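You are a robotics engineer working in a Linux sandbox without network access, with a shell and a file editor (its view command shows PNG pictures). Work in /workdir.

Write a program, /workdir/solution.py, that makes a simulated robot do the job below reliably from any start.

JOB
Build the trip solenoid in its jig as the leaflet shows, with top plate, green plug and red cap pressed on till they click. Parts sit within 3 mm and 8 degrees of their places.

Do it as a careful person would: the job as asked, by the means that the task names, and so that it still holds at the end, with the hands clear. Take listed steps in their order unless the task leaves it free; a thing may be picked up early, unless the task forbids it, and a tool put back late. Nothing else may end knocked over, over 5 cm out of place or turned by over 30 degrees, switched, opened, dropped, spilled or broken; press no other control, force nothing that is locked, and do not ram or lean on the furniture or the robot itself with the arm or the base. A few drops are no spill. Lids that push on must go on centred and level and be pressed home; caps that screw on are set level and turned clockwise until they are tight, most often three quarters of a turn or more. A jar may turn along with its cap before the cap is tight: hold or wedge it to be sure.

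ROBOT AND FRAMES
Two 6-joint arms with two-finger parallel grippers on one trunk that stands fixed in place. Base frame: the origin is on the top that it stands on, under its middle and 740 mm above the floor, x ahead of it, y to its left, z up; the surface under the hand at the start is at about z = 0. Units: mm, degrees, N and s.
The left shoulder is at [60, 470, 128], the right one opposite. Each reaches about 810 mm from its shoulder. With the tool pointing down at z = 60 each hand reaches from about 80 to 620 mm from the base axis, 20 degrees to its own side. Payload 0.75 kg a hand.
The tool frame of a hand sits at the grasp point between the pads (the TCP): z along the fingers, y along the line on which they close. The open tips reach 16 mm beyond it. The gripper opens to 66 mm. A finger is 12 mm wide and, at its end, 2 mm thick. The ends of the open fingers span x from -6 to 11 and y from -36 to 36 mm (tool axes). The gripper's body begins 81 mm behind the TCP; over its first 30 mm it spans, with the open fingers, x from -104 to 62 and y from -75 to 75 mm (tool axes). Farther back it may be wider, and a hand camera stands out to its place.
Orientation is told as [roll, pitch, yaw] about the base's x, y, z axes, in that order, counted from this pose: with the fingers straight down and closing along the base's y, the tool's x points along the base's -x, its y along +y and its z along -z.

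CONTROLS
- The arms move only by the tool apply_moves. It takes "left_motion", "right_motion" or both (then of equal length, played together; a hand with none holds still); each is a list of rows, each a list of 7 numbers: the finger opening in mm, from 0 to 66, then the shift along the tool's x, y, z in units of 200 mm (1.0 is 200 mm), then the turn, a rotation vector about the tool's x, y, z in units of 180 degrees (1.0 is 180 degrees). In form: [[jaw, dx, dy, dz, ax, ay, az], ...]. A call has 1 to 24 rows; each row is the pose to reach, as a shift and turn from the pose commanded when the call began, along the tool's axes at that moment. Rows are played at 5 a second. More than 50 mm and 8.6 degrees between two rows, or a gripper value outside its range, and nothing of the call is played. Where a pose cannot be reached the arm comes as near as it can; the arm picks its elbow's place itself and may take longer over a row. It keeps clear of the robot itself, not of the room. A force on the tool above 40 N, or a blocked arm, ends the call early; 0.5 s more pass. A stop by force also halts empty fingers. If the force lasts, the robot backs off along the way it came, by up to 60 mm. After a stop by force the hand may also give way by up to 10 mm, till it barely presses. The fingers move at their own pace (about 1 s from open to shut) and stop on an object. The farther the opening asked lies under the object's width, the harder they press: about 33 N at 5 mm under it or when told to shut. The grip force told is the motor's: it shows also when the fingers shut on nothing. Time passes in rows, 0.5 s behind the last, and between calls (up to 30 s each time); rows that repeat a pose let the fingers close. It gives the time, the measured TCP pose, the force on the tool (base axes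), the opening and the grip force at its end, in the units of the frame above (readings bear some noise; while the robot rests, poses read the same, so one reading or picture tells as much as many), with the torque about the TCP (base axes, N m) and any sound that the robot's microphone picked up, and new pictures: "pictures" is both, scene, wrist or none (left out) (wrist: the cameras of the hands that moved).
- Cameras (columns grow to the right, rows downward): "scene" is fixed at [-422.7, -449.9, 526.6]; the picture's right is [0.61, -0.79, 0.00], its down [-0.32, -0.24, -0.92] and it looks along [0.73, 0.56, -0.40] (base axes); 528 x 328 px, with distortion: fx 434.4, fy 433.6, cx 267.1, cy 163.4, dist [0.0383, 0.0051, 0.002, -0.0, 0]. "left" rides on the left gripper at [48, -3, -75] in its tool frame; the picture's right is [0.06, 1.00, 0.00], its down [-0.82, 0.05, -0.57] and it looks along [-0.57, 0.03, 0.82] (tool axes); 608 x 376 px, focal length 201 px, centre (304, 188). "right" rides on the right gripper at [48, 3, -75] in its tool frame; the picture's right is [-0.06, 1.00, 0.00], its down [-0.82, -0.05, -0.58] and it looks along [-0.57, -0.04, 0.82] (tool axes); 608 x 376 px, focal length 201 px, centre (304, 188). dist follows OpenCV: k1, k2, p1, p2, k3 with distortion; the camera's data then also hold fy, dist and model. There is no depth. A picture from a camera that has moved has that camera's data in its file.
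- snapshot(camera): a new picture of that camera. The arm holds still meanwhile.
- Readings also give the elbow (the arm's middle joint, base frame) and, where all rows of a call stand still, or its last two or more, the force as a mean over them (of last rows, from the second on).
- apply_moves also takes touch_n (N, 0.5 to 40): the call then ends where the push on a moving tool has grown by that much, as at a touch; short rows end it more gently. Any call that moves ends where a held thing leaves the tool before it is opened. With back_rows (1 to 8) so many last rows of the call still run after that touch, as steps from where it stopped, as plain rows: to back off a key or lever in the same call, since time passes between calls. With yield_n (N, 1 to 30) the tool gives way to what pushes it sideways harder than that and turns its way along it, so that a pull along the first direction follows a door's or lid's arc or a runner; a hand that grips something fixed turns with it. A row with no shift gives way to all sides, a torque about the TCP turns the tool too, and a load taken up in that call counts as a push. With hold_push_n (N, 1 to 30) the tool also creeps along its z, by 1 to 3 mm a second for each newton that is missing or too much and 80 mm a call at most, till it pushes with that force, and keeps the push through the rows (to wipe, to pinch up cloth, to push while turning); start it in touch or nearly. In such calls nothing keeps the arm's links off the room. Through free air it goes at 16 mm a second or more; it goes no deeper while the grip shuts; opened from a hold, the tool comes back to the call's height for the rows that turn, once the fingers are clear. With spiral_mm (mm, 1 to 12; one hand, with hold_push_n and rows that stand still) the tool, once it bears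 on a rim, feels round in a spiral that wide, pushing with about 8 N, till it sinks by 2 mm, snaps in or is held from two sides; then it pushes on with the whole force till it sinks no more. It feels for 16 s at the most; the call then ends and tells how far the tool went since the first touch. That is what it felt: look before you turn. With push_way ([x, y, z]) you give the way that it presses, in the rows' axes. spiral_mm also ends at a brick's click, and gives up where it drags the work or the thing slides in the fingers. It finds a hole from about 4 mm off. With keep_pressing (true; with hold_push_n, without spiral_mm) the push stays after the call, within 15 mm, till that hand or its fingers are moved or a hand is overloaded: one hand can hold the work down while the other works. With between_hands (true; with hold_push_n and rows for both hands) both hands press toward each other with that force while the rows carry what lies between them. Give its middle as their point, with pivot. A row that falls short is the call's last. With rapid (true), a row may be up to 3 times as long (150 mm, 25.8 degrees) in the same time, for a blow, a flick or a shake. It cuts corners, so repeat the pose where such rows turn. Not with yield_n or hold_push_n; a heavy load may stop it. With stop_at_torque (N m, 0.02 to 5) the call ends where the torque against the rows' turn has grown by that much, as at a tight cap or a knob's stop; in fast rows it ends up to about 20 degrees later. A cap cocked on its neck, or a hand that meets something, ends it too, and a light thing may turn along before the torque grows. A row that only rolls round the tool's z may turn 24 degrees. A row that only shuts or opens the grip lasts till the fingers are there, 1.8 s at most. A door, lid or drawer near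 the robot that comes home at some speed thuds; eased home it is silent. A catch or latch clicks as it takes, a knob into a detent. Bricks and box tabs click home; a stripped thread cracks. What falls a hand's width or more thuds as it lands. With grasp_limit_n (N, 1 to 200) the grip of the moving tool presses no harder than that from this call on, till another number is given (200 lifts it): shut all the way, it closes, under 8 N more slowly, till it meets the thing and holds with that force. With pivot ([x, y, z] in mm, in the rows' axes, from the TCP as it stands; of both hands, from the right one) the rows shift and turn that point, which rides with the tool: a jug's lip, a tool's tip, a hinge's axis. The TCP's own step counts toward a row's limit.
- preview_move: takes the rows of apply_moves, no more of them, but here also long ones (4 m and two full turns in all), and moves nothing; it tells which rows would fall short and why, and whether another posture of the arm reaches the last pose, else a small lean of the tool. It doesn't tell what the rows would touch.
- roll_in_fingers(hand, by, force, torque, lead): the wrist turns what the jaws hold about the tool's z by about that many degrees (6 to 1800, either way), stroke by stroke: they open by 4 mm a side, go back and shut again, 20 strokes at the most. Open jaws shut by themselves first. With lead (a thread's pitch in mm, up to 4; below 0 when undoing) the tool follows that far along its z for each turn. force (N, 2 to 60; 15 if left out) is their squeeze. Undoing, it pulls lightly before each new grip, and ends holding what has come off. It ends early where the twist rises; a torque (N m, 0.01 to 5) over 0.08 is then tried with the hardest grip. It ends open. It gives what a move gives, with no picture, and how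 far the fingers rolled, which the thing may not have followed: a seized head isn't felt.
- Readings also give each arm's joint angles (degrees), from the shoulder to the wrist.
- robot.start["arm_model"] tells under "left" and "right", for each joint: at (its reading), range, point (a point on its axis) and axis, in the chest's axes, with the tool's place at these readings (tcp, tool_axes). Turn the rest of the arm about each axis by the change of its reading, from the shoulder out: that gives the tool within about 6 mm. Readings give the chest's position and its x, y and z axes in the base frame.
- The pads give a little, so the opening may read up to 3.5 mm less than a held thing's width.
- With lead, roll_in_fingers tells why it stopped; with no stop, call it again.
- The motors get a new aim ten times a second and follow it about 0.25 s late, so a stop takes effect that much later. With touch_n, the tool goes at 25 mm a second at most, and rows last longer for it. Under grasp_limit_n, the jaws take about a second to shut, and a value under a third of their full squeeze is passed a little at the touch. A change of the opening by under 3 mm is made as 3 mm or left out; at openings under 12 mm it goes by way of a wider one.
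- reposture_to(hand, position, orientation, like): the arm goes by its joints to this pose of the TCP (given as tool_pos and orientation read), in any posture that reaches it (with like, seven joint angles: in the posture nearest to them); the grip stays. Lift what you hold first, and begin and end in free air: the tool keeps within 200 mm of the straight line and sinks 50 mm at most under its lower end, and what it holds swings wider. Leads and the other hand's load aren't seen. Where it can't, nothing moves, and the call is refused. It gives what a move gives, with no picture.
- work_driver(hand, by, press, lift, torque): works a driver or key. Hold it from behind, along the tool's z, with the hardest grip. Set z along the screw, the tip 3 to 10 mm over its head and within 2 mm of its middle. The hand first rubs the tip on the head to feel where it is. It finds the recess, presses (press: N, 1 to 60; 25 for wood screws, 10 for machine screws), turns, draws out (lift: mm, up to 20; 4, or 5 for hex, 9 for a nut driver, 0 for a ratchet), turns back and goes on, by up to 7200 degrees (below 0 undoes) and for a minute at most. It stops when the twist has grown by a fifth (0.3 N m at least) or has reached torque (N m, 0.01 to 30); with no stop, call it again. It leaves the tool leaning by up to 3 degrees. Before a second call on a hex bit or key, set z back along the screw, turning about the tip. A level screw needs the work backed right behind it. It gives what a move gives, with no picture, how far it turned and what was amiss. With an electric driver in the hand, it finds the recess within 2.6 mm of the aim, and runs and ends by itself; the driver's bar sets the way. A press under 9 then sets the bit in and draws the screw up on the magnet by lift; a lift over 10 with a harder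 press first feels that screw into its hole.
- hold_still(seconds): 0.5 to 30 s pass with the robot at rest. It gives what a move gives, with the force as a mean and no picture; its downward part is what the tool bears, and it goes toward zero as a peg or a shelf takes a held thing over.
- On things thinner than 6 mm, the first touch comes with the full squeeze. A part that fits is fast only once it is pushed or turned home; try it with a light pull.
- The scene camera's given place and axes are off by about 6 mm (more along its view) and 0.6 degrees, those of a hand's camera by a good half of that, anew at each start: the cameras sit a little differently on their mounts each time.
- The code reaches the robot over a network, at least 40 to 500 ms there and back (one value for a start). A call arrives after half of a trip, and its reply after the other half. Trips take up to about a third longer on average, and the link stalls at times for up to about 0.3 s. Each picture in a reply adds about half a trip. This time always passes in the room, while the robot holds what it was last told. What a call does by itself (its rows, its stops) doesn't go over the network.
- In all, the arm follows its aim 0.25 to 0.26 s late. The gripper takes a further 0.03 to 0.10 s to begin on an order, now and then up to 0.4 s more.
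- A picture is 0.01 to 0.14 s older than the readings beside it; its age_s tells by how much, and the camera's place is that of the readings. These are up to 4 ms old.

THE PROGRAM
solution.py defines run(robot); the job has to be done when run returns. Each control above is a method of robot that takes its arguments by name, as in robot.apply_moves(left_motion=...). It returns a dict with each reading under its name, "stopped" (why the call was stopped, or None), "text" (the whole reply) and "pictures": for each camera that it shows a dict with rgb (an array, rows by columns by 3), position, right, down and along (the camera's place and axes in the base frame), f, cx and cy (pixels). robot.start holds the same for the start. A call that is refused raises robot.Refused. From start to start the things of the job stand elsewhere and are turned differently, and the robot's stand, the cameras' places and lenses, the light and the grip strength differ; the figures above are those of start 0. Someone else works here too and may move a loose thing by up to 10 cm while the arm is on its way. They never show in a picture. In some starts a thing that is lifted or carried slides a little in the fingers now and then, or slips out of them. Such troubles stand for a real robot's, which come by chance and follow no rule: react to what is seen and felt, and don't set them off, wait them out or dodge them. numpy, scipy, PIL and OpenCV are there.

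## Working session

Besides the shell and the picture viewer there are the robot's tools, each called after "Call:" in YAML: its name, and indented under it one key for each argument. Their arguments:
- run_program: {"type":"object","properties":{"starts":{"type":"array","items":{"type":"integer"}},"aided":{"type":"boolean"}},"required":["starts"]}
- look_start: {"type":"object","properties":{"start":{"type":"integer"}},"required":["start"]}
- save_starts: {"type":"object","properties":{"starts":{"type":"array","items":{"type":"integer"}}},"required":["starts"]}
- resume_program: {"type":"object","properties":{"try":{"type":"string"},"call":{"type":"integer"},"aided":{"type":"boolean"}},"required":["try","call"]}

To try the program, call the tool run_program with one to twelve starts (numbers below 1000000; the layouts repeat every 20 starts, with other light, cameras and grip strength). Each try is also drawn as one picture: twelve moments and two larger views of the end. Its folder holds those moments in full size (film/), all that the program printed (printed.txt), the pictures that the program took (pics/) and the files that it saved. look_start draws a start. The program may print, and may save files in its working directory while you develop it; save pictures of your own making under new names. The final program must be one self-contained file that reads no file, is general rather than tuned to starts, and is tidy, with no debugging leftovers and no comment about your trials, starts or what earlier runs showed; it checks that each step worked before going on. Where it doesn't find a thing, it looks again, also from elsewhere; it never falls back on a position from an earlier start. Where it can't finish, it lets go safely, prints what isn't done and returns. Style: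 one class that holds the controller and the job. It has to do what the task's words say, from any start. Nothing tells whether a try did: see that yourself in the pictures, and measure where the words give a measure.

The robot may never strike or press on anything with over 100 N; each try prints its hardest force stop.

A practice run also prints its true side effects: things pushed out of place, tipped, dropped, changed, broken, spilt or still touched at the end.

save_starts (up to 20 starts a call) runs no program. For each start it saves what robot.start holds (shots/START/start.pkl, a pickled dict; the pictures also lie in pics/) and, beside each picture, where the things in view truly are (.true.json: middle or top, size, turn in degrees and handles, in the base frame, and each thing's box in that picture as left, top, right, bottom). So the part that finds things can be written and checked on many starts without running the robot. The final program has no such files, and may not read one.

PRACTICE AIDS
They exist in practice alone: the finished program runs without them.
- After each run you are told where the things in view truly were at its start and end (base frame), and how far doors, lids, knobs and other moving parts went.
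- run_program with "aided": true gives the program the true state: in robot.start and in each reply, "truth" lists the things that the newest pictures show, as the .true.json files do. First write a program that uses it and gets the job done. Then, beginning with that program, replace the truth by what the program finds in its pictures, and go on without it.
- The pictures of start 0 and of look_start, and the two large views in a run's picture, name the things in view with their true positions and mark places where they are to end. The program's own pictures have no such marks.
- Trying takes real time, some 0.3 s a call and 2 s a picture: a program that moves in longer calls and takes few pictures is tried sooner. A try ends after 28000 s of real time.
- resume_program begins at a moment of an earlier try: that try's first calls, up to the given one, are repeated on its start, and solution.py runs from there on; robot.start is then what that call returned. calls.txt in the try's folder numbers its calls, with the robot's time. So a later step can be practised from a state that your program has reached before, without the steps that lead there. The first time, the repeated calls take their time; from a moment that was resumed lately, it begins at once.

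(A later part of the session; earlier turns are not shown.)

```bash
cd /workdir && cat src/c_arms.py src/d_vision.py
```

```text
class Unfinished(Exception):
    """A step that cannot be done."""


class Setback(Exception):
    """A try that went wrong and may be made again."""


class SolenoidBuilder:
    """Arm control, vision, planning and the assembly steps."""

    def __init__(self, robot):
        self.robot = robot
        self.arms = [self.make_arm(name) for name in ("left", "right")]
        self.jig = self.leaflet = None
        self.loose, self.seated = {}, {}
        self.sightings = []
        self.clicked = False

    # ------------------------------------------------------------------------- kinematics

    def make_arm(self, name):
        start = self.robot.start
        model = start["arm_model"][name]
        shoulder, elbow, wrist = np.array(model["point"])[[1, 3, 5]]
        arm = Record(name=name, side=np.sign(shoulder[1]), jaw=OPEN, held=None, parked=False,
                     shoulder=shoulder + start["chest position"], offsets=np.zeros(6), friction=FRICTION,
                     links=(norm(elbow - shoulder), norm(wrist - elbow), norm(model["tcp"] - wrist)))
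        self.read(arm, start)
        self.resync(arm)
        picture = start["pictures"][name]
        axes = np.array([picture[key] for key in ("right", "down", "along")]).T
        camera = pose(picture["position"], Rotation.from_matrix(axes).as_rotvec(degrees=True))
        arm.mount = inv(self.forward(arm, arm.q)) @ camera
        return arm

    @staticmethod
    def forward(arm, q):
        upper, fore, hand = arm.links
        return (pose(arm.shoulder, q[0] * Z) @ pose(turn=q[1] * Y) @ pose(upper * Z, q[2] * Y)
                @ pose(fore * Z, q[3] * Z) @ pose(turn=q[4] * Y) @ pose(hand * Z, q[5] * Z))

    @staticmethod
    def inverse(arm, tool):
        """Waist, shoulder, elbow, forearm roll, wrist and spin angles for a tool pose."""
        upper, fore, hand = arm.links
        wrist = carry(tool, -hand * Z) - arm.shoulder
        bend = np.arccos(np.clip((wrist @ wrist - upper ** 2 - fore ** 2) / (2 * upper * fore), -1, 1))
        lean = (np.arctan2(norm(wrist[:2]), wrist[2])
                - np.arctan2(fore * np.sin(bend), upper + fore * np.cos(bend)))
        q = np.degrees([np.arctan2(wrist[1], wrist[0]), lean, bend])
        rest = (pose(turn=q[0] * Z) @ pose(turn=(q[1] + q[2]) * Y))[:3, :3].T @ tool[:3, :3]
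        return np.r_[q, np.degrees([np.arctan2(rest[1, 2], rest[0, 2]), np.arccos(min(1, rest[2, 2])),
                                    np.arctan2(rest[2, 1], -rest[2, 0])])]

    def tool(self, arm, q=None):
        """Where the tool truly is when the joints read q."""
        return self.forward(arm, (arm.q if q is None else q) + arm.offsets)

    def joints(self, arm, tool):
        """The joint readings that put the tool there, or None out of reach."""
        q = self.inverse(arm, tool) - arm.offsets
        return q if ((q > JOINT_RANGE[0]) & (q < JOINT_RANGE[1])).all() else None

    def jacobian(self, arm, point):
        now = self.tool(arm)
        return np.array([gap(now, self.tool(arm, arm.q + step), point) for step in 0.1 * np.eye(6)]).T / 0.1

    # ------------------------------------------------------------------------ arm control

    def read(self, arm, reply):
        turn = Rotation.from_euler("xyz", reply[arm.name + "_orientation"], degrees=True)
        tool = pose(reply[arm.name + "_tool_pos"], turn.as_rotvec(degrees=True)) @ hand_pose(ORIGIN)
        arm.q = self.inverse(arm, tool)
        arm.width = reply[arm.name + "_width"]
        arm.force = np.array(reply[arm.name + "_wrist_force"])

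    @staticmethod
    def resync(arm):
        """Starts the book-keeping of the commanded pose afresh from the readings."""
        arm.aim, arm.sag = arm.q.copy(), np.zeros(6)
        arm.doubt = np.array([np.diag([1.0, (0.25 * width) ** 2]) for width in FRICTION])

    def play(self, arm, aims, picture=False, **options):
        """Commands these joint angles, one a row, and returns the last reply."""
        rows, before = [], arm.aim
        for aim in aims:
            step = gap(self.forward(arm, before), self.forward(arm, aim))
            count = int(max(norm(step[:3]) / 45, norm(step[3:]) / 8)) + 1
            rows += list(np.linspace(before, aim, count + 1)[1:])
            before = aim
        while rows:
            batch, rows = rows[:24], rows[24:]
            back = inv(self.forward(arm, arm.aim))
            steps = [back @ self.forward(arm, aim) for aim in batch]
            motion = [np.r_[arm.jaw, step[:3, 3] / 200, turn_of(step) / 180].tolist() for step in steps]
            reply = self.robot.apply_moves(**{arm.name + "_motion": motion}, **options,
                                           pictures="wrist" if picture and not rows else "none")
            arm.aim = batch[-1]
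            self.read(arm, reply)
            self.clicked |= "click" in reply["text"]
            if reply["stopped"]:
                self.resync(arm)
                raise Setback(f"the {arm.name} arm was stopped: {reply['stopped']}")
        return reply

    def drive(self, arm, path, picture=False, free=True):
        """Leads the joint readings along a path.

        A joint moves only once its command is ahead of it by its sag and its friction. That lead
        is added for each joint that is to move, and learnt anew from every move through free air.
        """
        start, before, heading, aims = arm.q, arm.q, np.zeros(6), []
        for q in path:
            heading = np.where(abs(q - before) > 0.015, np.sign(q - before), heading)
            aims.append(q + arm.sag + heading * arm.friction)
            before = q
        # The robot skips a very small step. A step inside the shoulder's friction makes it count.
        last, rest = aims[-1], aims[-1].copy()
        rest[1] = before[1] + arm.sag[1] - 0.4 * arm.friction[1] * (heading[1] or np.sign(arm.aim - arm.q - arm.sag)[1])
        if not heading[1]:
            for aim in aims:
                aim[1] = arm.aim[1]
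        reply = self.play(arm, aims + [last] * int(abs(heading[1])) + [rest] * (3 if picture else 2), picture)
        if free:
            self.learn(arm, last - arm.q, heading, abs(arm.q - start)[1:5].max())
        return self.shot(arm, reply) if picture else None

    @staticmethod
    def learn(arm, lead, heading, travelled):
        """A Kalman step on each joint's sag and friction, from the lead that it came to rest with."""
        arm.doubt = arm.doubt + np.multiply.outer((SCATTER * (0.15 + 0.15 * travelled)) ** 2, np.diag([1, 0.05]))
        rule = np.c_[np.maximum(abs(heading), FRICTION < 2 * SCATTER), heading]
        spread = np.einsum("jab,jb->ja", arm.doubt, rule)
        gain = spread / ((spread * rule).sum(1) + SCATTER ** 2)[:, None]
        surprise = lead - arm.sag - heading * arm.friction
        arm.sag = arm.sag + gain[:, 0] * surprise
        arm.friction = np.clip(arm.friction + gain[:, 1] * surprise, 0.4 * FRICTION, 2 * FRICTION)
        arm.doubt = arm.doubt - gain[:, :, None] * spread[:, None]

    def straight(self, arm, start, goal, stride=30.0):
        """Joint readings along a straight line of the tool, easing in at its end; None if it has gaps."""
        end = self.joints(arm, goal)
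        if end is None:
            return None
        first = self.tool(arm, start)[:3, 3]
        count = int(max(norm(goal[:3, 3] - first) / stride, abs(end - start).max() / 7)) + 1
        path = []
        for share in np.r_[np.arange(0.7, count - 0.5), count - 0.15] / count:
            tool = self.tool(arm, start + share * (end - start))
            tool[:3, 3] = first + share * (goal[:3, 3] - first)
            q = self.joints(arm, tool)
            path.append(start + share * (end - start) if q is None else q)
        return path + [end]

    def slide(self, arm, goal, stride=8.0, picture=False, free=True):
        path = self.straight(arm, arm.q, goal, stride)
        if path is None:
            raise Setback(f"the {arm.name} arm cannot reach a pose")
        return self.drive(arm, path, picture, free)

    def grip(self, arm, jaw, picture=False):
        arm.jaw = float(jaw)
        reply = self.play(arm, [arm.aim] * 4, picture)
        return self.shot(arm, reply) if picture else None

    # ------------------------------------------------------------------------------ vision

    def shot(self, arm, reply):
        picture = reply["pictures"][arm.name]
        return Record(arm=arm, q=arm.q, width=arm.width, rgb=picture["rgb"], focal=picture["f"],
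                      centre=np.array([picture["cx"], picture["cy"]]) - 0.5, labels=None, edges=None)

    @staticmethod
    def tones(shot, blur=0.6):
        return cv2.GaussianBlur(np.sqrt(shot.rgb.astype("f4") / 255), (0, 0), blur)

    def labels(self, shot):
        """Each pixel's colour class, judged against the mat's own tint."""
        if shot.labels is None:
            tones = self.tones(shot, 0.8) + 0.01
            some = tones[::4, ::4].reshape(-1, 3)
            mat = some[(some[:, 2] > 1.1 * some[:, 0]) & (some[:, 2] > 0.55)]
            if len(mat) > 100:
                tones *= MAT_TONE / np.median(mat, 0)
            red, green, blue = np.log(tones).transpose(2, 0, 1)
            u, v = red - green + 0.06, green - blue + 0.05
            hue, vivid = np.degrees(np.arctan2(v, u)), np.hypot(u, v) > 0.24
            shot.labels = np.select(
                [tones.max(2) < 0.42, vivid & (abs(hue) < 20), vivid & (hue >= 20) & (hue < 55),
                 vivid & (hue >= 55) & (hue < 110), vivid & (hue >= 110), tones.max(2) < 0.55,
                 u + v > -0.02], [DARK, RED, ORANGE, YELLOW, GREEN, DARK, PALE], MAT).astype("u1")
            view = self.view(shot)
            shot.labels[self.cover(view, view.fingers)] = HIDDEN
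            shot.labels[[0, -1]] = shot.labels[:, [0, -1]] = HIDDEN
        return shot.labels

    def edge_maps(self, shot):
        """How clear an edge lies at each pixel, for eight directions of its normal."""
        if shot.edges is None:
            tones, maps = self.tones(shot, 0.8), []
            dx, dy = cv2.Sobel(tones, -1, 1, 0), cv2.Sobel(tones, -1, 0, 1)
            xx, xy, yy = (cv2.transform(a * b, np.ones((1, 3))) for a, b in ((dx, dx), (dx, dy), (dy, dy)))
            for c, s in circle(16)[:8, :2].tolist():
                maps.append(np.sqrt(abs(c * c * xx + 2 * c * s * xy + s * s * yy)))
            shot.edges = np.array([cv2.GaussianBlur(np.clip(maps[k] - maps[k - 4], 0, 0.4), (0, 0), 1.0) * 600
                                   for k in range(8)]).astype("u1")
        return shot.edges

    def view(self, shot, blockers=(), tool=None):
        """A shot with its camera's pose and with what may stand in the way."""
        tool = self.tool(shot.arm, shot.q) if tool is None else tool
        return Record(shot=shot, camera=tool @ shot.arm.mount, blockers=solids(blockers),
                      fingers=placed(solids(fingers(shot.width)), tool))

    def cover(self, view, shape, margin=1):
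        """The pixels that a shape covers."""
        mask = np.zeros(view.shot.rgb.shape[:2], "u1")
        for item in shape:
            pixels = self.project(view, item.corners)
            if abs(pixels).max() < 30000:
                cv2.fillConvexPoly(mask, cv2.convexHull(pixels.round().astype("i4")), 1)
        return cv2.dilate(mask, np.ones((margin, margin))) > 0

    def labels_at(self, view, pixels):
        labels, (columns, rows) = self.labels(view.shot), np.moveaxis(pixels.round(), -1, 0)
        return labels[rows.clip(0, len(labels) - 1).astype(int), columns.clip(0, labels.shape[1] - 1).astype(int)]

    @staticmethod
    def project(view, points):
        local = carry(inv(view.camera), points)
        return local[..., :2] / np.maximum(local[..., 2:], 1e-3) * view.shot.focal + view.shot.centre

    @staticmethod
    def rays(view, pixels):
        flat = (np.asarray(pixels, float) - view.shot.centre) / view.shot.focal
        return np.c_[flat, np.ones(len(flat))] @ view.camera[:3, :3].T

    @staticmethod
    def framed(view, pixels, margin=3):
        return ((pixels > margin) & (pixels < np.array(view.shot.rgb.shape[1::-1]) - 1 - margin)).all(-1)

    def outline(self, view, shape, every=1):
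        """The visible edge points of a shape, with their pixels and their normals in the picture."""
        eye = view.camera[:3, 3]
        points, tangents = (array[::every] for array in edges_of(shape, eye))
        pixels = self.project(view, points)
        along = self.project(view, points + 0.1 * tangents) - pixels
        seen = self.framed(view, pixels) & (norm(along, axis=1) > 0.01)
        seen[seen] = first_hit(shape, eye, points[seen] - eye, 0.25)[0] > 1
        seen[seen] = first_hit(view.blockers + view.fingers, eye, points[seen] - eye, 0.1)[0] > 1
        along = along[seen] / norm(along[seen], axis=1)[:, None]
        return points[seen], pixels[seen], along[:, ::-1] * (1, -1)

    def search(self, views, shape, guesses, shifts):
        """The guess and shift whose edges match best, as (score, pose)."""
        best = (0.0, guesses[0])
        every = max(1, sum(len(item.points) for item in shape) // 350)
        for guess in guesses:
            total, count = np.zeros(len(shifts)), 8
            for view in views:
                points, _, normals = self.outline(view, placed(shape, guess), every)
                pixels = self.project(view, points + shifts[:, None]).round().astype(int)
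                inside = self.framed(view, pixels, 0)
                bins = np.round(np.arctan2(normals[:, 1], normals[:, 0]) * 8 / np.pi).astype(int) % 8
                total += (self.edge_maps(view.shot)[bins, pixels[..., 1] * inside, pixels[..., 0] * inside]
                          * inside).sum(1)
                count += len(points)
            if total.max() / count > best[0]:
                best = (total.max() / count, pose(shifts[total.argmax()]) @ guess)
        return best

    @staticmethod
    def nearest_edges(tones, pixels, normals, reach):
        """Along each normal: how far off the likeliest edge lies, and its contrast."""
        steps = np.arange(-reach - 1.5, reach + 1.6, 0.5)
        profile = 0
        for aside in (-1, 0, 1):
            at = (pixels + aside * normals[:, ::-1] * (1, -1))[:, None] + steps[:, None] * normals[:, None]
            profile += cv2.remap(tones, at.astype("f4"), None, cv2.INTER_CUBIC, borderMode=cv2.BORDER_REPLICATE) / 3
        contrast = norm(profile[:, 2:] - profile[:, :-2], axis=2)
        before, middle, after, steps = contrast[:, :-2], contrast[:, 1:-1], contrast[:, 2:], steps[2:-2]
        merit = (middle > before) * (middle >= after) * np.sqrt(middle) * np.exp(-1.4 * (steps / reach) ** 2)
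        peak = np.arange(len(pixels)), merit.argmax(1)
        bend = np.minimum(before[peak] - 2 * middle[peak] + after[peak], -1e-6)
        return (steps[peak[1]] + np.clip(0.25 * (before[peak] - after[peak]) / bend, -0.5, 0.5),
                middle[peak] * (merit[peak] > 0))

    def fit(self, views, shape, guess, spread, pivot, prior=None, reaches=(4, 3, 2, 2, 1.5, 1.5)):
        """Fits a shape's pose to the edges in the views.

        Spread is how far the twist about the pivot may stray from the prior. The result holds the
        pose, the weight of the evidence on that twist, and the share of edge points confirmed.
        """
        prior = guess if prior is None else prior
        stiffness = np.diag(np.asarray(spread, float) ** -2)
        point, tones = carry(inv(prior), pivot), [self.tones(view.shot) for view in views]
        result = Record(pose=guess, weight=np.zeros((6, 6)), support=0.0, count=0)
        for turn, reach in enumerate(reaches):
            if turn % 3 == 0:
                body = placed(shape, result.pose)
                outlines = [self.outline(view, body) for view in views]
                outlines = [(carry(inv(result.pose), points), normals) for points, _, normals in outlines]
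            centre, rows = carry(result.pose, point), []
            for view, image, (points, normals) in zip(views, tones, outlines):
                if len(points):
                    points = carry(result.pose, points)
                    pixels = self.project(view, points)
                    slope = np.array([((self.project(view, points + 0.01 * axis) - pixels) * normals).sum(1)
                                      for axis in (X, Y, Z)]).T / 0.01
                    rows.append(np.column_stack([slope, np.radians(np.cross(points - centre, slope)),
                                                 *self.nearest_edges(image, pixels, normals, reach)]))
            if not rows:
                break
            rows = np.vstack(rows)
            slopes, offsets, trust = rows[:, :6], rows[:, 6], np.clip((rows[:, 7] - 0.012) / 0.05, 0, 1)
            twist, strayed = np.zeros(6), gap(prior, result.pose, point)
            for _ in range(4):
                weights = trust / (1 + ((offsets - slopes @ twist) / (0.3 * reach)) ** 2)
                result.weight = slopes.T @ (slopes * weights[:, None])
                twist = np.linalg.solve(result.weight + stiffness,
                                        slopes.T @ (weights * offsets) - stiffness @ strayed)
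            result.pose = nudged(result.pose, twist, centre)
            result.support = np.mean((abs(offsets - slopes @ twist) < 0.7) & (trust > 0.1))
            result.count = len(rows)
        return result

    def likeness(self, view, shape, slack):
        """Matches a shape's colours, and the mat round it, up to slack mm from where it is put.

        Gives the score from 0 to 1, the best level shift, and the pixels that show the shape.
        """
        corners, eye = corners_of(shape), view.camera[:3, 3]
        outermost = self.project(view, corners)
        if not self.framed(view, outermost.mean(0), -30) or np.ptp(outermost) > 2000:
            return 0.0, ORIGIN, 0.0
        margin = 2 + 0.15 * np.ptp(outermost, axis=0).min()
        low, high = outermost.min(0) - margin, outermost.max(0) + margin
        pixels = low + (high - low) * (grid(1, 1, 0, 1 / 14)[:, :2] + 1) / 2
        rays = self.rays(view, pixels)
        depth, colour = first_hit(shape, eye, rays)
        clear = first_hit(view.blockers, eye, rays)[0] >= depth
        inside = colour != MAT
        groups = (colour[:, None] == np.unique(colour[inside])).astype("f4")
        shares = groups.sum(0) ** 0.6 / (groups.sum(0) ** 0.6).sum()
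        shifts, middle = grid(1, 1, 0, 1 / 6) * slack, corners.mean(0)
        moves = self.project(view, middle + shifts) - self.project(view, middle)
        seen = self.labels_at(view, pixels + moves[:, None])
        agree, shown = RESEMBLANCE[colour, seen] * clear, (seen != HIDDEN) * clear
        scores = (np.exp(np.log(0.05 + 0.95 * (agree @ groups + 1) / (shown @ groups + 2)) @ shares)
                  * np.minimum(1, (shown & inside).sum(1) / (0.6 * inside.sum() + 1))
                  * ((agree * ~inside).sum(1) + 1) / ((shown * ~inside).sum(1) + 2))
        best = (scores - 0.002 * norm(shifts, axis=1) / (slack + 1)).argmax()
        return scores[best], shifts[best], (shown[best] & inside).mean() * np.prod(high - low)

    def blobs(self, view, colours, height, join=1):
        """Patches of these colours as (place at that height, area in square mm, area in pixels)."""
        mask = np.isin(self.labels(view.shot), colours) & ~self.cover(view, view.blockers, 5)
        mask = cv2.morphologyEx(mask.astype("u1"), cv2.MORPH_CLOSE, np.ones((join, join)))
        mask = cv2.morphologyEx(mask, cv2.MORPH_OPEN, np.ones((3, 3)))
        _, _, stats, middles = cv2.connectedComponentsWithStats(mask)
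        eye, rays, pixels = view.camera[:3, 3], self.rays(view, middles[1:]), stats[1:, cv2.CC_STAT_AREA]
        depths = (height - eye[2]) / np.minimum(rays[:, 2], -1e-6)
        areas = pixels * (depths / view.shot.focal) ** 2 / norm(rays, axis=1)
        good = ((pixels >= 10) & (rays[:, 2] < -0.4 * norm(rays, axis=1))
                & (first_hit(view.blockers, eye, rays)[0] > depths))
        return list(zip((eye + depths[:, None] * rays)[good], areas[good], pixels[good]))

    # ------------------------------------------------------------------------- calibration

    def calibrate_mount(self, arm, shots):
        """Finds the camera's true place on the hand from the fingers' edges."""
        shape = [item for item in fingers(shots[0].width) if item.planes is None]
        views = [Record(shot=shot, camera=arm.mount, blockers=[], fingers=[]) for shot in shots]
        _, guess = self.search(views, shape, [np.eye(4)], grid(10, 9, 10, 1.25))
        found = self.fit(views, shape, guess, (4, 4, 4, 0.3, 0.3, 0.3), arm.mount[:3, 3], np.eye(4))
        arm.mount = inv(found.pose) @ arm.mount

    def assembly(self):
        """The jig with the parts that sit in it, in the jig's frame."""
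        return sum((placed(PARTS[name].shape, seat) for name, seat in self.seated.items()), JIG)

    def sight_jig(self, shot, blockers=(), guess=None, slack=1.0):
        """The jig's pose as this shot's arm has to take it here; None if it is not seen well.

        Each sighting is kept for the calibration of the joints.
        """
        view, shape = self.view(shot, blockers), self.assembly()
        prior = guess = self.jig if guess is None else guess
        middle, turns = carry(guess, 30 * Z), [ORIGIN]
        depth = swing(Z, view.camera[:3, 3] - middle)
        shifts = carry(depth, grid(5, 5, 3, 1) * (1, 1, 2 * slack)) * norm(view.camera[:3, 3] - middle) / 140
        if slack > 1:
            guess = pose(self.likeness(view, placed(shape, guess), 6 * slack)[1]) @ guess
            turns = grid(1, 1, 1, 1)[::2] * 0.7 * slack
        _, guess = self.search([view], shape, [nudged(guess, np.r_[ORIGIN, turn], middle) for turn in turns], shifts)
        found = self.fit([view], shape, guess, slack * np.array([5, 5, 5, 1.2, 1.2, 1.2]), middle, prior,
                         (4, 3, 3, 2, 2, 1.5, 1.5))
        if found.support < 0.5 or found.count < 300:
            return None
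        noise = inv(found.weight / 10 + 1e-4 * np.eye(6)) + np.diag([1.2, 1.2, 1.2, 0.4, 0.4, 0.4]) ** 2
        tool = self.tool(shot.arm, shot.q)
        self.sightings.append((shot.arm, shot.q, inv(tool) @ found.pose, inv(np.linalg.cholesky(noise))))
        return found.pose

    def calibrate_joints(self):
        """Solves for the joint offsets of both arms and the jig's place from all sightings."""
        def misfit(values):
            self.arms[0].offsets, self.arms[1].offsets = values[:6], values[6:12]
            self.jig = pose((*values[12:], 0))
            return np.concatenate([values[:12] / 2.5] + [
                weight @ gap(self.jig, self.tool(arm, q) @ seen, 30 * Z) for arm, q, seen, weight in self.sightings])

        start = np.r_[self.arms[0].offsets, self.arms[1].offsets, self.jig[:2, 3]]
        return misfit(least_squares(misfit, start, loss="soft_l1", f_scale=2, max_nfev=12).x)
```

```bash
cd /workdir && cat src/e_find.py src/f_motion.py src/g_plan.py
```

```text
    # ---------------------------------------------------------------------- finding things

    def find_jig(self, arm, shots):
        """Finds the jig by its orange plate and calibrates this arm on it."""
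        tries = [(pixels, place, shot) for shot in shots
                 for place, area, pixels in self.blobs(self.view(shot), [ORANGE], 8, 31) if area > 2000]
        guesses = []
        for _, place, shot in tries:
            guess = pose(place * (1, 1, 0))
            score, shift, shown = self.likeness(self.view(shot), placed(JIG, guess), 48)
            guesses.append((score, pose(shift) @ guess, shot))
        for _, guess, first in sorted(guesses, key=lambda item: -item[0])[:4]:
            if self.sight_jig(first, guess=guess, slack=5) is not None:
                break
        else:
            return False
        self.jig = guess if self.jig is None else self.jig
        self.calibrate_joints()
        for shot in sorted(shots, key=lambda other: abs(other.q - first.q).sum())[1:]:
            if self.likeness(self.view(shot), placed(JIG, self.jig), 18)[0] > 0.5:
                if self.sight_jig(shot, slack=2) is not None:
                    self.calibrate_joints()
        return True

    def find_leaflet(self, shots):
        """Finds the leaflet's foot as the oblong where the mat is never seen."""
        cells = grid(300, 600, 0, 4) + 500 * X
        seen = np.array([self.labels_at(view, self.project(view, cells)) for view in map(self.view, shots)])
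        free = np.where((seen == MAT).any(0), 1, np.where((seen == PALE).any(0), -1, 0))
        free = free.reshape(151, 301).astype("f4")
        best = (0.0, None)
        for yaw in range(-36, 37, 2):
            x, y, _ = carry(pose(turn=-yaw * Z), grid(200, 260, 0, 4)).T
            inner = (x > 0) & (x < 70) & (abs(y) < 210)
            outer = (x > -24) & (x < 70) & (abs(y) < 250) & ~inner
            kernel = outer / outer.sum() - inner / inner.sum()
            scores = cv2.filter2D(free, -1, kernel.reshape(101, 131), borderType=cv2.BORDER_CONSTANT)
            if scores.max() > best[0]:
                best = (scores.max(), pose(cells[scores.argmax()], yaw * Z))
        self.leaflet = best[1] if best[0] > 1 else None
        return best[0]

    def fixtures(self):
        shape = POLE + sum((drum(125, (0, 110), DARK, x=arm.shoulder[0], y=arm.shoulder[1]) for arm in self.arms), [])
        if self.jig is not None:
            shape = shape + placed(solids(self.assembly()), self.jig)
        return shape if self.leaflet is None else shape + placed(LEAFLET, self.leaflet)

    def scenery(self, but=None):
        """All that is known to stand on the table."""
        return sum((placed(solids(PARTS[name].shape), where) for name, where in self.loose.items() if name != but),
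                   self.fixtures())

    @staticmethod
    def resting(part, down, step=15):
        """The poses at the origin in which a part rests with this direction of its own down."""
        turn = swing(down, -Z)
        turn[2, 3] = -carry(turn, corners_of(part.shape))[:, 2].min()
        span = 360 if abs(down[2]) < 1 else 360 / part.turns if part.turns else 1
        return [pose(turn=yaw * Z) @ turn for yaw in np.arange(0, span, step)]

    def candidates(self, part, views, rests):
        """Where the part may lie, as (score, pose), the likeliest first."""
        colours, key, (least, most) = part.key
        seeds = [(pixels, place, view) for view in views
                 for place, area, pixels in self.blobs(view, colours, min(key[2], 20), 3) if least < area < most]
        found, tried = [], []
        for _, place, view in sorted(seeds, key=lambda seed: norm(seed[1] - seed[2].camera[:3, 3])):
            if sum(norm(place - other) < 20 for other in tried) > 1 or distance(view.blockers, place[None]) < 3:
                continue
            tried.append(place)
            eye, best = view.camera[:3, 3], (0.0, None)
            for start in (start for down in rests for start in self.resting(part, down)):
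                mark = carry(start, key)
                guess = pose(eye + (place - eye) * (mark[2] - eye[2]) / (place[2] - eye[2]) - mark) @ start
                score, shift, _ = self.likeness(view, placed(solids(part.shape), guess), 0.4 * np.sqrt(most))
                best = max(best, (score, pose(shift) @ guess), key=lambda item: item[0])
            shape = placed(solids(part.shape), best[1]) if best[0] > 0.35 else None
            if shape and distance(view.blockers, np.array([item.corners.mean(0) for item in shape]) * (1, 1, 0) + 4 * Z) > 4:
                scores, _, shown = zip(*(self.likeness(other, shape, 12) for other in views))
                found.append((np.dot(scores, shown) / (sum(shown) + 30), best[1]))
        return sorted(found, key=lambda item: -item[0])

    # ------------------------------------------------------------- moving among the things

    def relief(self, but=None, extra=()):
        """Height maps of all that stands on the table, widened by a small, a middling and a large margin."""
        heights = np.zeros(MAP_SIZE, "f4")
        for item in solids([*self.scenery(but), *extra]):
            cells = self.cells(item.corners)
            box = tuple(slice(low, high + 1) for low, high in zip(cells.min(1), cells.max(1)))
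            x, y = (axis - origin for axis, origin in zip(np.ogrid[box], MAP_ORIGIN))
            a, b, c, d = item.planes.T[..., None, None] + 1e-9
            levels, upper = -(a * x + b * y + d) / c, c.ravel() > 0
            top = levels[upper].min(0)
            heights[box] = np.maximum(heights[box], top * (top > levels[~upper].max(0)))
        return Record(**{name: cv2.dilate(heights, np.ones((2 * margin + 1,) * 2))
                         for name, margin in (("tight", 2), ("fair", 7), ("wide", 15))})

    @staticmethod
    def cells(points):
        return np.clip(points[..., :2].round() + MAP_ORIGIN, 0, MAP_SIZE - 1).astype(int).T

    def headroom(self, heights, points):
        return (points[:, 2] - heights[tuple(self.cells(points))]).min()

    def raised(self, arm, tool, rise):
        """The tool higher up, and drawn toward the middle of the arm's reach as far as needed."""
        inward = (arm.shoulder - tool[:3, 3]) * (1, 1, 0)
        inward *= np.sign(norm(inward) - 350) / norm(inward)
        choices = (pose(max(rise, 0) * Z + pull * inward) @ tool for pull in range(0, 160, 10))
        return next((choice for choice in choices if self.joints(arm, choice) is not None), tool)

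    def travel(self, arm, goal, picture=False):
        """Takes the tool up, across and down to a pose, with the other arm out of the way."""
        for other in self.arms:
            if other is not arm and not other.parked:
                self.park(other)
        arm.parked = False
        return self.drive(arm, self.route(arm, goal), picture)

    def park(self, arm):
        self.drive(arm, self.route(arm, hand_pose((230, 400 * arm.side, 230))))
        arm.parked = True

    def route(self, arm, goal):
        heights = self.relief().wide
        points = np.vstack([HAND_POINTS, finger_points(max(arm.jaw, arm.width))])
        if arm.held:
            points = np.vstack([points, carry(arm.held.pose, corners_of(arm.held.part.shape))])
        if self.joints(arm, goal) is None:
            raise Setback(f"the {arm.name} arm cannot reach a pose")
        hub = hand_pose((230, 250 * arm.side, 150))
        for hubs, lowest in itertools.product(([], [hub]), (62, 92, 128, 170, 220)):
            stops = [self.raised(arm, tool, lowest - carry(tool, points)[:, 2].min())
                     for tool in (self.tool(arm), *hubs, goal)]
            legs, q = [], arm.q
            for stop in stops + [goal]:
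                leg = self.straight(arm, q, stop) or [q]
                legs.append(leg if abs(leg[-1] - q).max() > 0.01 else [])
                q = leg[-1]
            if all(self.headroom(heights, carry(self.tool(arm, q), points)) > 12 for leg in legs[1:-1] for q in leg):
                return sum(legs, []) or [q]
        raise Setback(f"the {arm.name} arm finds no clear way")

    def steer(self, arm, goal, point, level=False):
        """Joint readings that bring a point on the tool to its place in a goal pose close by.

        This is left to the wrist, whose joints run the most freely, and the height to the shoulder.
        """
        used, weights = [3, 4, 5] if level else [1, 3, 4, 5], np.array([1, 1, not level, 0.05, 0.05, 0.7])
        q = arm.q.copy()
        q[used] += np.linalg.lstsq(self.jacobian(arm, point)[:, used] * weights[:, None],
                                   gap(self.tool(arm), goal, point) * weights, rcond=0.02)[0]
        return q

    def settle(self, arm, goal, point, tolerance):
        """Brings a point that rides with the tool to its place in the goal pose."""
        for turn in range(5):
            error = gap(self.tool(arm), goal, point)
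            if turn < 2 and (norm(error[:2]) > 4 or abs(error[2]) > 5 or norm(error[3:5]) > 1.4):
                self.slide(arm, goal)
            elif norm(error[:2]) > tolerance or abs(error[2]) > 1.5 or abs(error[5]) > 0.6:
                self.drive(arm, [self.steer(arm, goal, point, level=abs(error[2]) < 1.5)])
            else:
                break

    def lean(self, arm, point, force, rows):
        """Adds this much to the downward push at a point that rides with the tool."""
        torques = np.degrees(self.jacobian(arm, point)[2]) / 1000 * -force
        aims = np.linspace(arm.aim, arm.aim + torques / STIFFNESS, rows + 1)[1:]
        self.play(arm, [*aims, aims[-1], aims[-1]])

    def relax(self, arm):
        """Takes all push off the tool, without moving it."""
        self.play(arm, np.linspace(arm.aim, arm.q + arm.sag, 5)[1:])

    def look(self, arm):
        return self.shot(arm, self.robot.snapshot(camera=arm.name))

    # ---------------------------------------------------------------------------- planning

    def strain(self, arm, tool, rise=0.0):
        """How awkward a tool pose is for the arm, also this much higher up; inf out of reach."""
        cost = 0.0
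        for height in {0.0, rise}:
            q = self.joints(arm, pose(height * Z) @ tool)
            if q is None:
                return np.inf
            slack = np.minimum(q - JOINT_RANGE[0], JOINT_RANGE[1] - q) / (20, 15, 16, 30, 25, 25)
            cost = max(cost, 4 * (np.maximum(1 - slack, 0) ** 2).sum() + (q[5] / 200) ** 2 + (q[3] / 120) ** 2)
        return cost

    def crowding(self, relief, tool, jaw, target):
        """How cramped a tool pose is, and how badly its camera sees the target; inf where it collides."""
        tips, hand = carry(tool, finger_points(jaw)), carry(tool, HAND_POINTS)
        if self.headroom(relief.tight, tips) < 0 or self.headroom(relief.fair, hand) < 7:
            return np.inf
        sight = np.linspace(target, carry(tool, (48, 0, -75)), 30)
        near = (tips[:, 2] < relief.fair[tuple(self.cells(tips))]).sum()
        return (np.sqrt(near) / 2 + 0.5 * (self.headroom(relief.wide, tips) < 0)
                + 1.0 * (self.headroom(relief.wide, hand) < 7) + 1.5 * (self.headroom(relief.tight, sight) < 0))

    def options(self, part, where, relief, grips, play, rise):
        """For each arm and grip that can hold the part at this pose: the cost, and the pose to go by."""
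        found = {}
        for turn in np.arange(0, 360, 360 / (part.turns or 24)):
            twin = where @ pose(turn=turn * Z)
            for index, grip in enumerate(grips):
                tool = twin @ grip.tool
                if tool[2, 2] < -0.58 and abs(tool[2, 1]) < 0.12:
                    crowding = self.crowding(relief, tool, grip.width + play, carry(twin, 6 * Z)) + 1 + tool[2, 2]
                    for number, arm in enumerate(self.arms * (crowding < np.inf).item()):
                        cost = crowding + self.strain(arm, tool, rise)
                        if cost < found.get((number, index), (np.inf,))[0]:
                            found[number, index] = (cost, twin)
        return found

    def free_spots(self, relief):
        """Places on the bare mat where a part can be set down on its way."""
        room = cv2.distanceTransform((relief.tight <= 0).astype("u1"), cv2.DIST_L2, 3)
        spots = []
        for anchor in ((190, 0), (290, 0), (240, 100), (240, -100), (290, 240), (290, -240)):
            places = grid(90, 90, 0, 10) + (*anchor, 0)
            free = room[tuple(self.cells(places))]
            best = (np.minimum(free, 70) - 0.3 * norm(places[:, :2] - anchor, axis=1)).argmax()
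            if free[best] > 40:
                spots.append(places[best])
        return spots

    def relief_ahead(self, part):
        """The relief as it will be when this part's turn has come."""
        earlier = itertools.takewhile(lambda other: other is not part, PARTS.values())
        return self.relief(part.name, sum((placed(other.shape, self.jig @ other.seat) for other in earlier), []))

    def plan(self, part, early=False):
        """The next move for a loose part: into its seat, or to where the next move is easier."""
        relief, grips = self.relief_ahead(part), part.seating + part.moving
        taking = self.options(part, self.loose[part.name], self.relief(part.name) if early else relief, grips, 14, 40)
        seating = self.options(part, self.jig @ part.seat, relief, part.seating, 8, part.gates[0] + 6 - part.seat[2, 3])
        ends = [(key, cost, twin, True) for key, (cost, twin) in seating.items()]

        def cheapest(options, ends):
            return min(((options[key][0] + cost, key, twin, seats) for key, cost, twin, seats in ends if key in options),
                       key=lambda choice: choice[0], default=(np.inf,))

        if early or cheapest(taking, ends)[0] > 5:
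            rests = [-Z] if angle(self.loose[part.name][:3, 2], Z) < 30 else [-Z, X]
            stages = [self.options(part, pose(spot) @ rest, relief, grips, 14, 40) for spot in self.free_spots(relief)
                      for down in rests for rest in self.resting(part, down, 30)]
            aside = {}
            for stage in stages * 3:
                further = cheapest(stage, ends + list(aside.values()))[0] + 5
                for key, (cost, twin) in stage.items():
                    if cost + further < aside.get(key, (key, np.inf))[1]:
                        aside[key] = (key, cost + further, twin, False)
            ends = ends * (not early) + list(aside.values())
        cost, *choice = cheapest(taking, ends)
        if not choice:
            raise Setback(f"no way is found to take the {part.name} where it lies")
        key, goal, seats = choice
        return Record(arm=self.arms[key[0]], grip=grips[key[1]], start=taking[key][1], goal=goal, seats=seats, cost=cost)

    def peer(self, target, yaws, pitch, standoff):
        """Takes a picture of a point from the handiest of these sides."""
        relief = self.relief()
        tools = [hand_pose(target, yaw, tilt) @ pose((0.35 * away, 0, -away))
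                 for away in (standoff, standoff + 50) for tilt in (pitch, pitch / 2) for yaw in yaws]
        choices = [(self.crowding(relief, pose(-12 * Z) @ tool, OPEN, target + 6 * Z) + self.strain(arm, tool)
                    + 2 * (index // len(yaws)) + arm.parked, index, arm.side, arm, tool)
                   for index, tool in enumerate(tools) for arm in self.arms if not arm.held]
        cost, *_, arm, tool = min(choices)
        if cost == np.inf:
            raise Setback("no place is found to look from")
        arm.jaw = OPEN
        return self.travel(arm, tool, picture=True)
```

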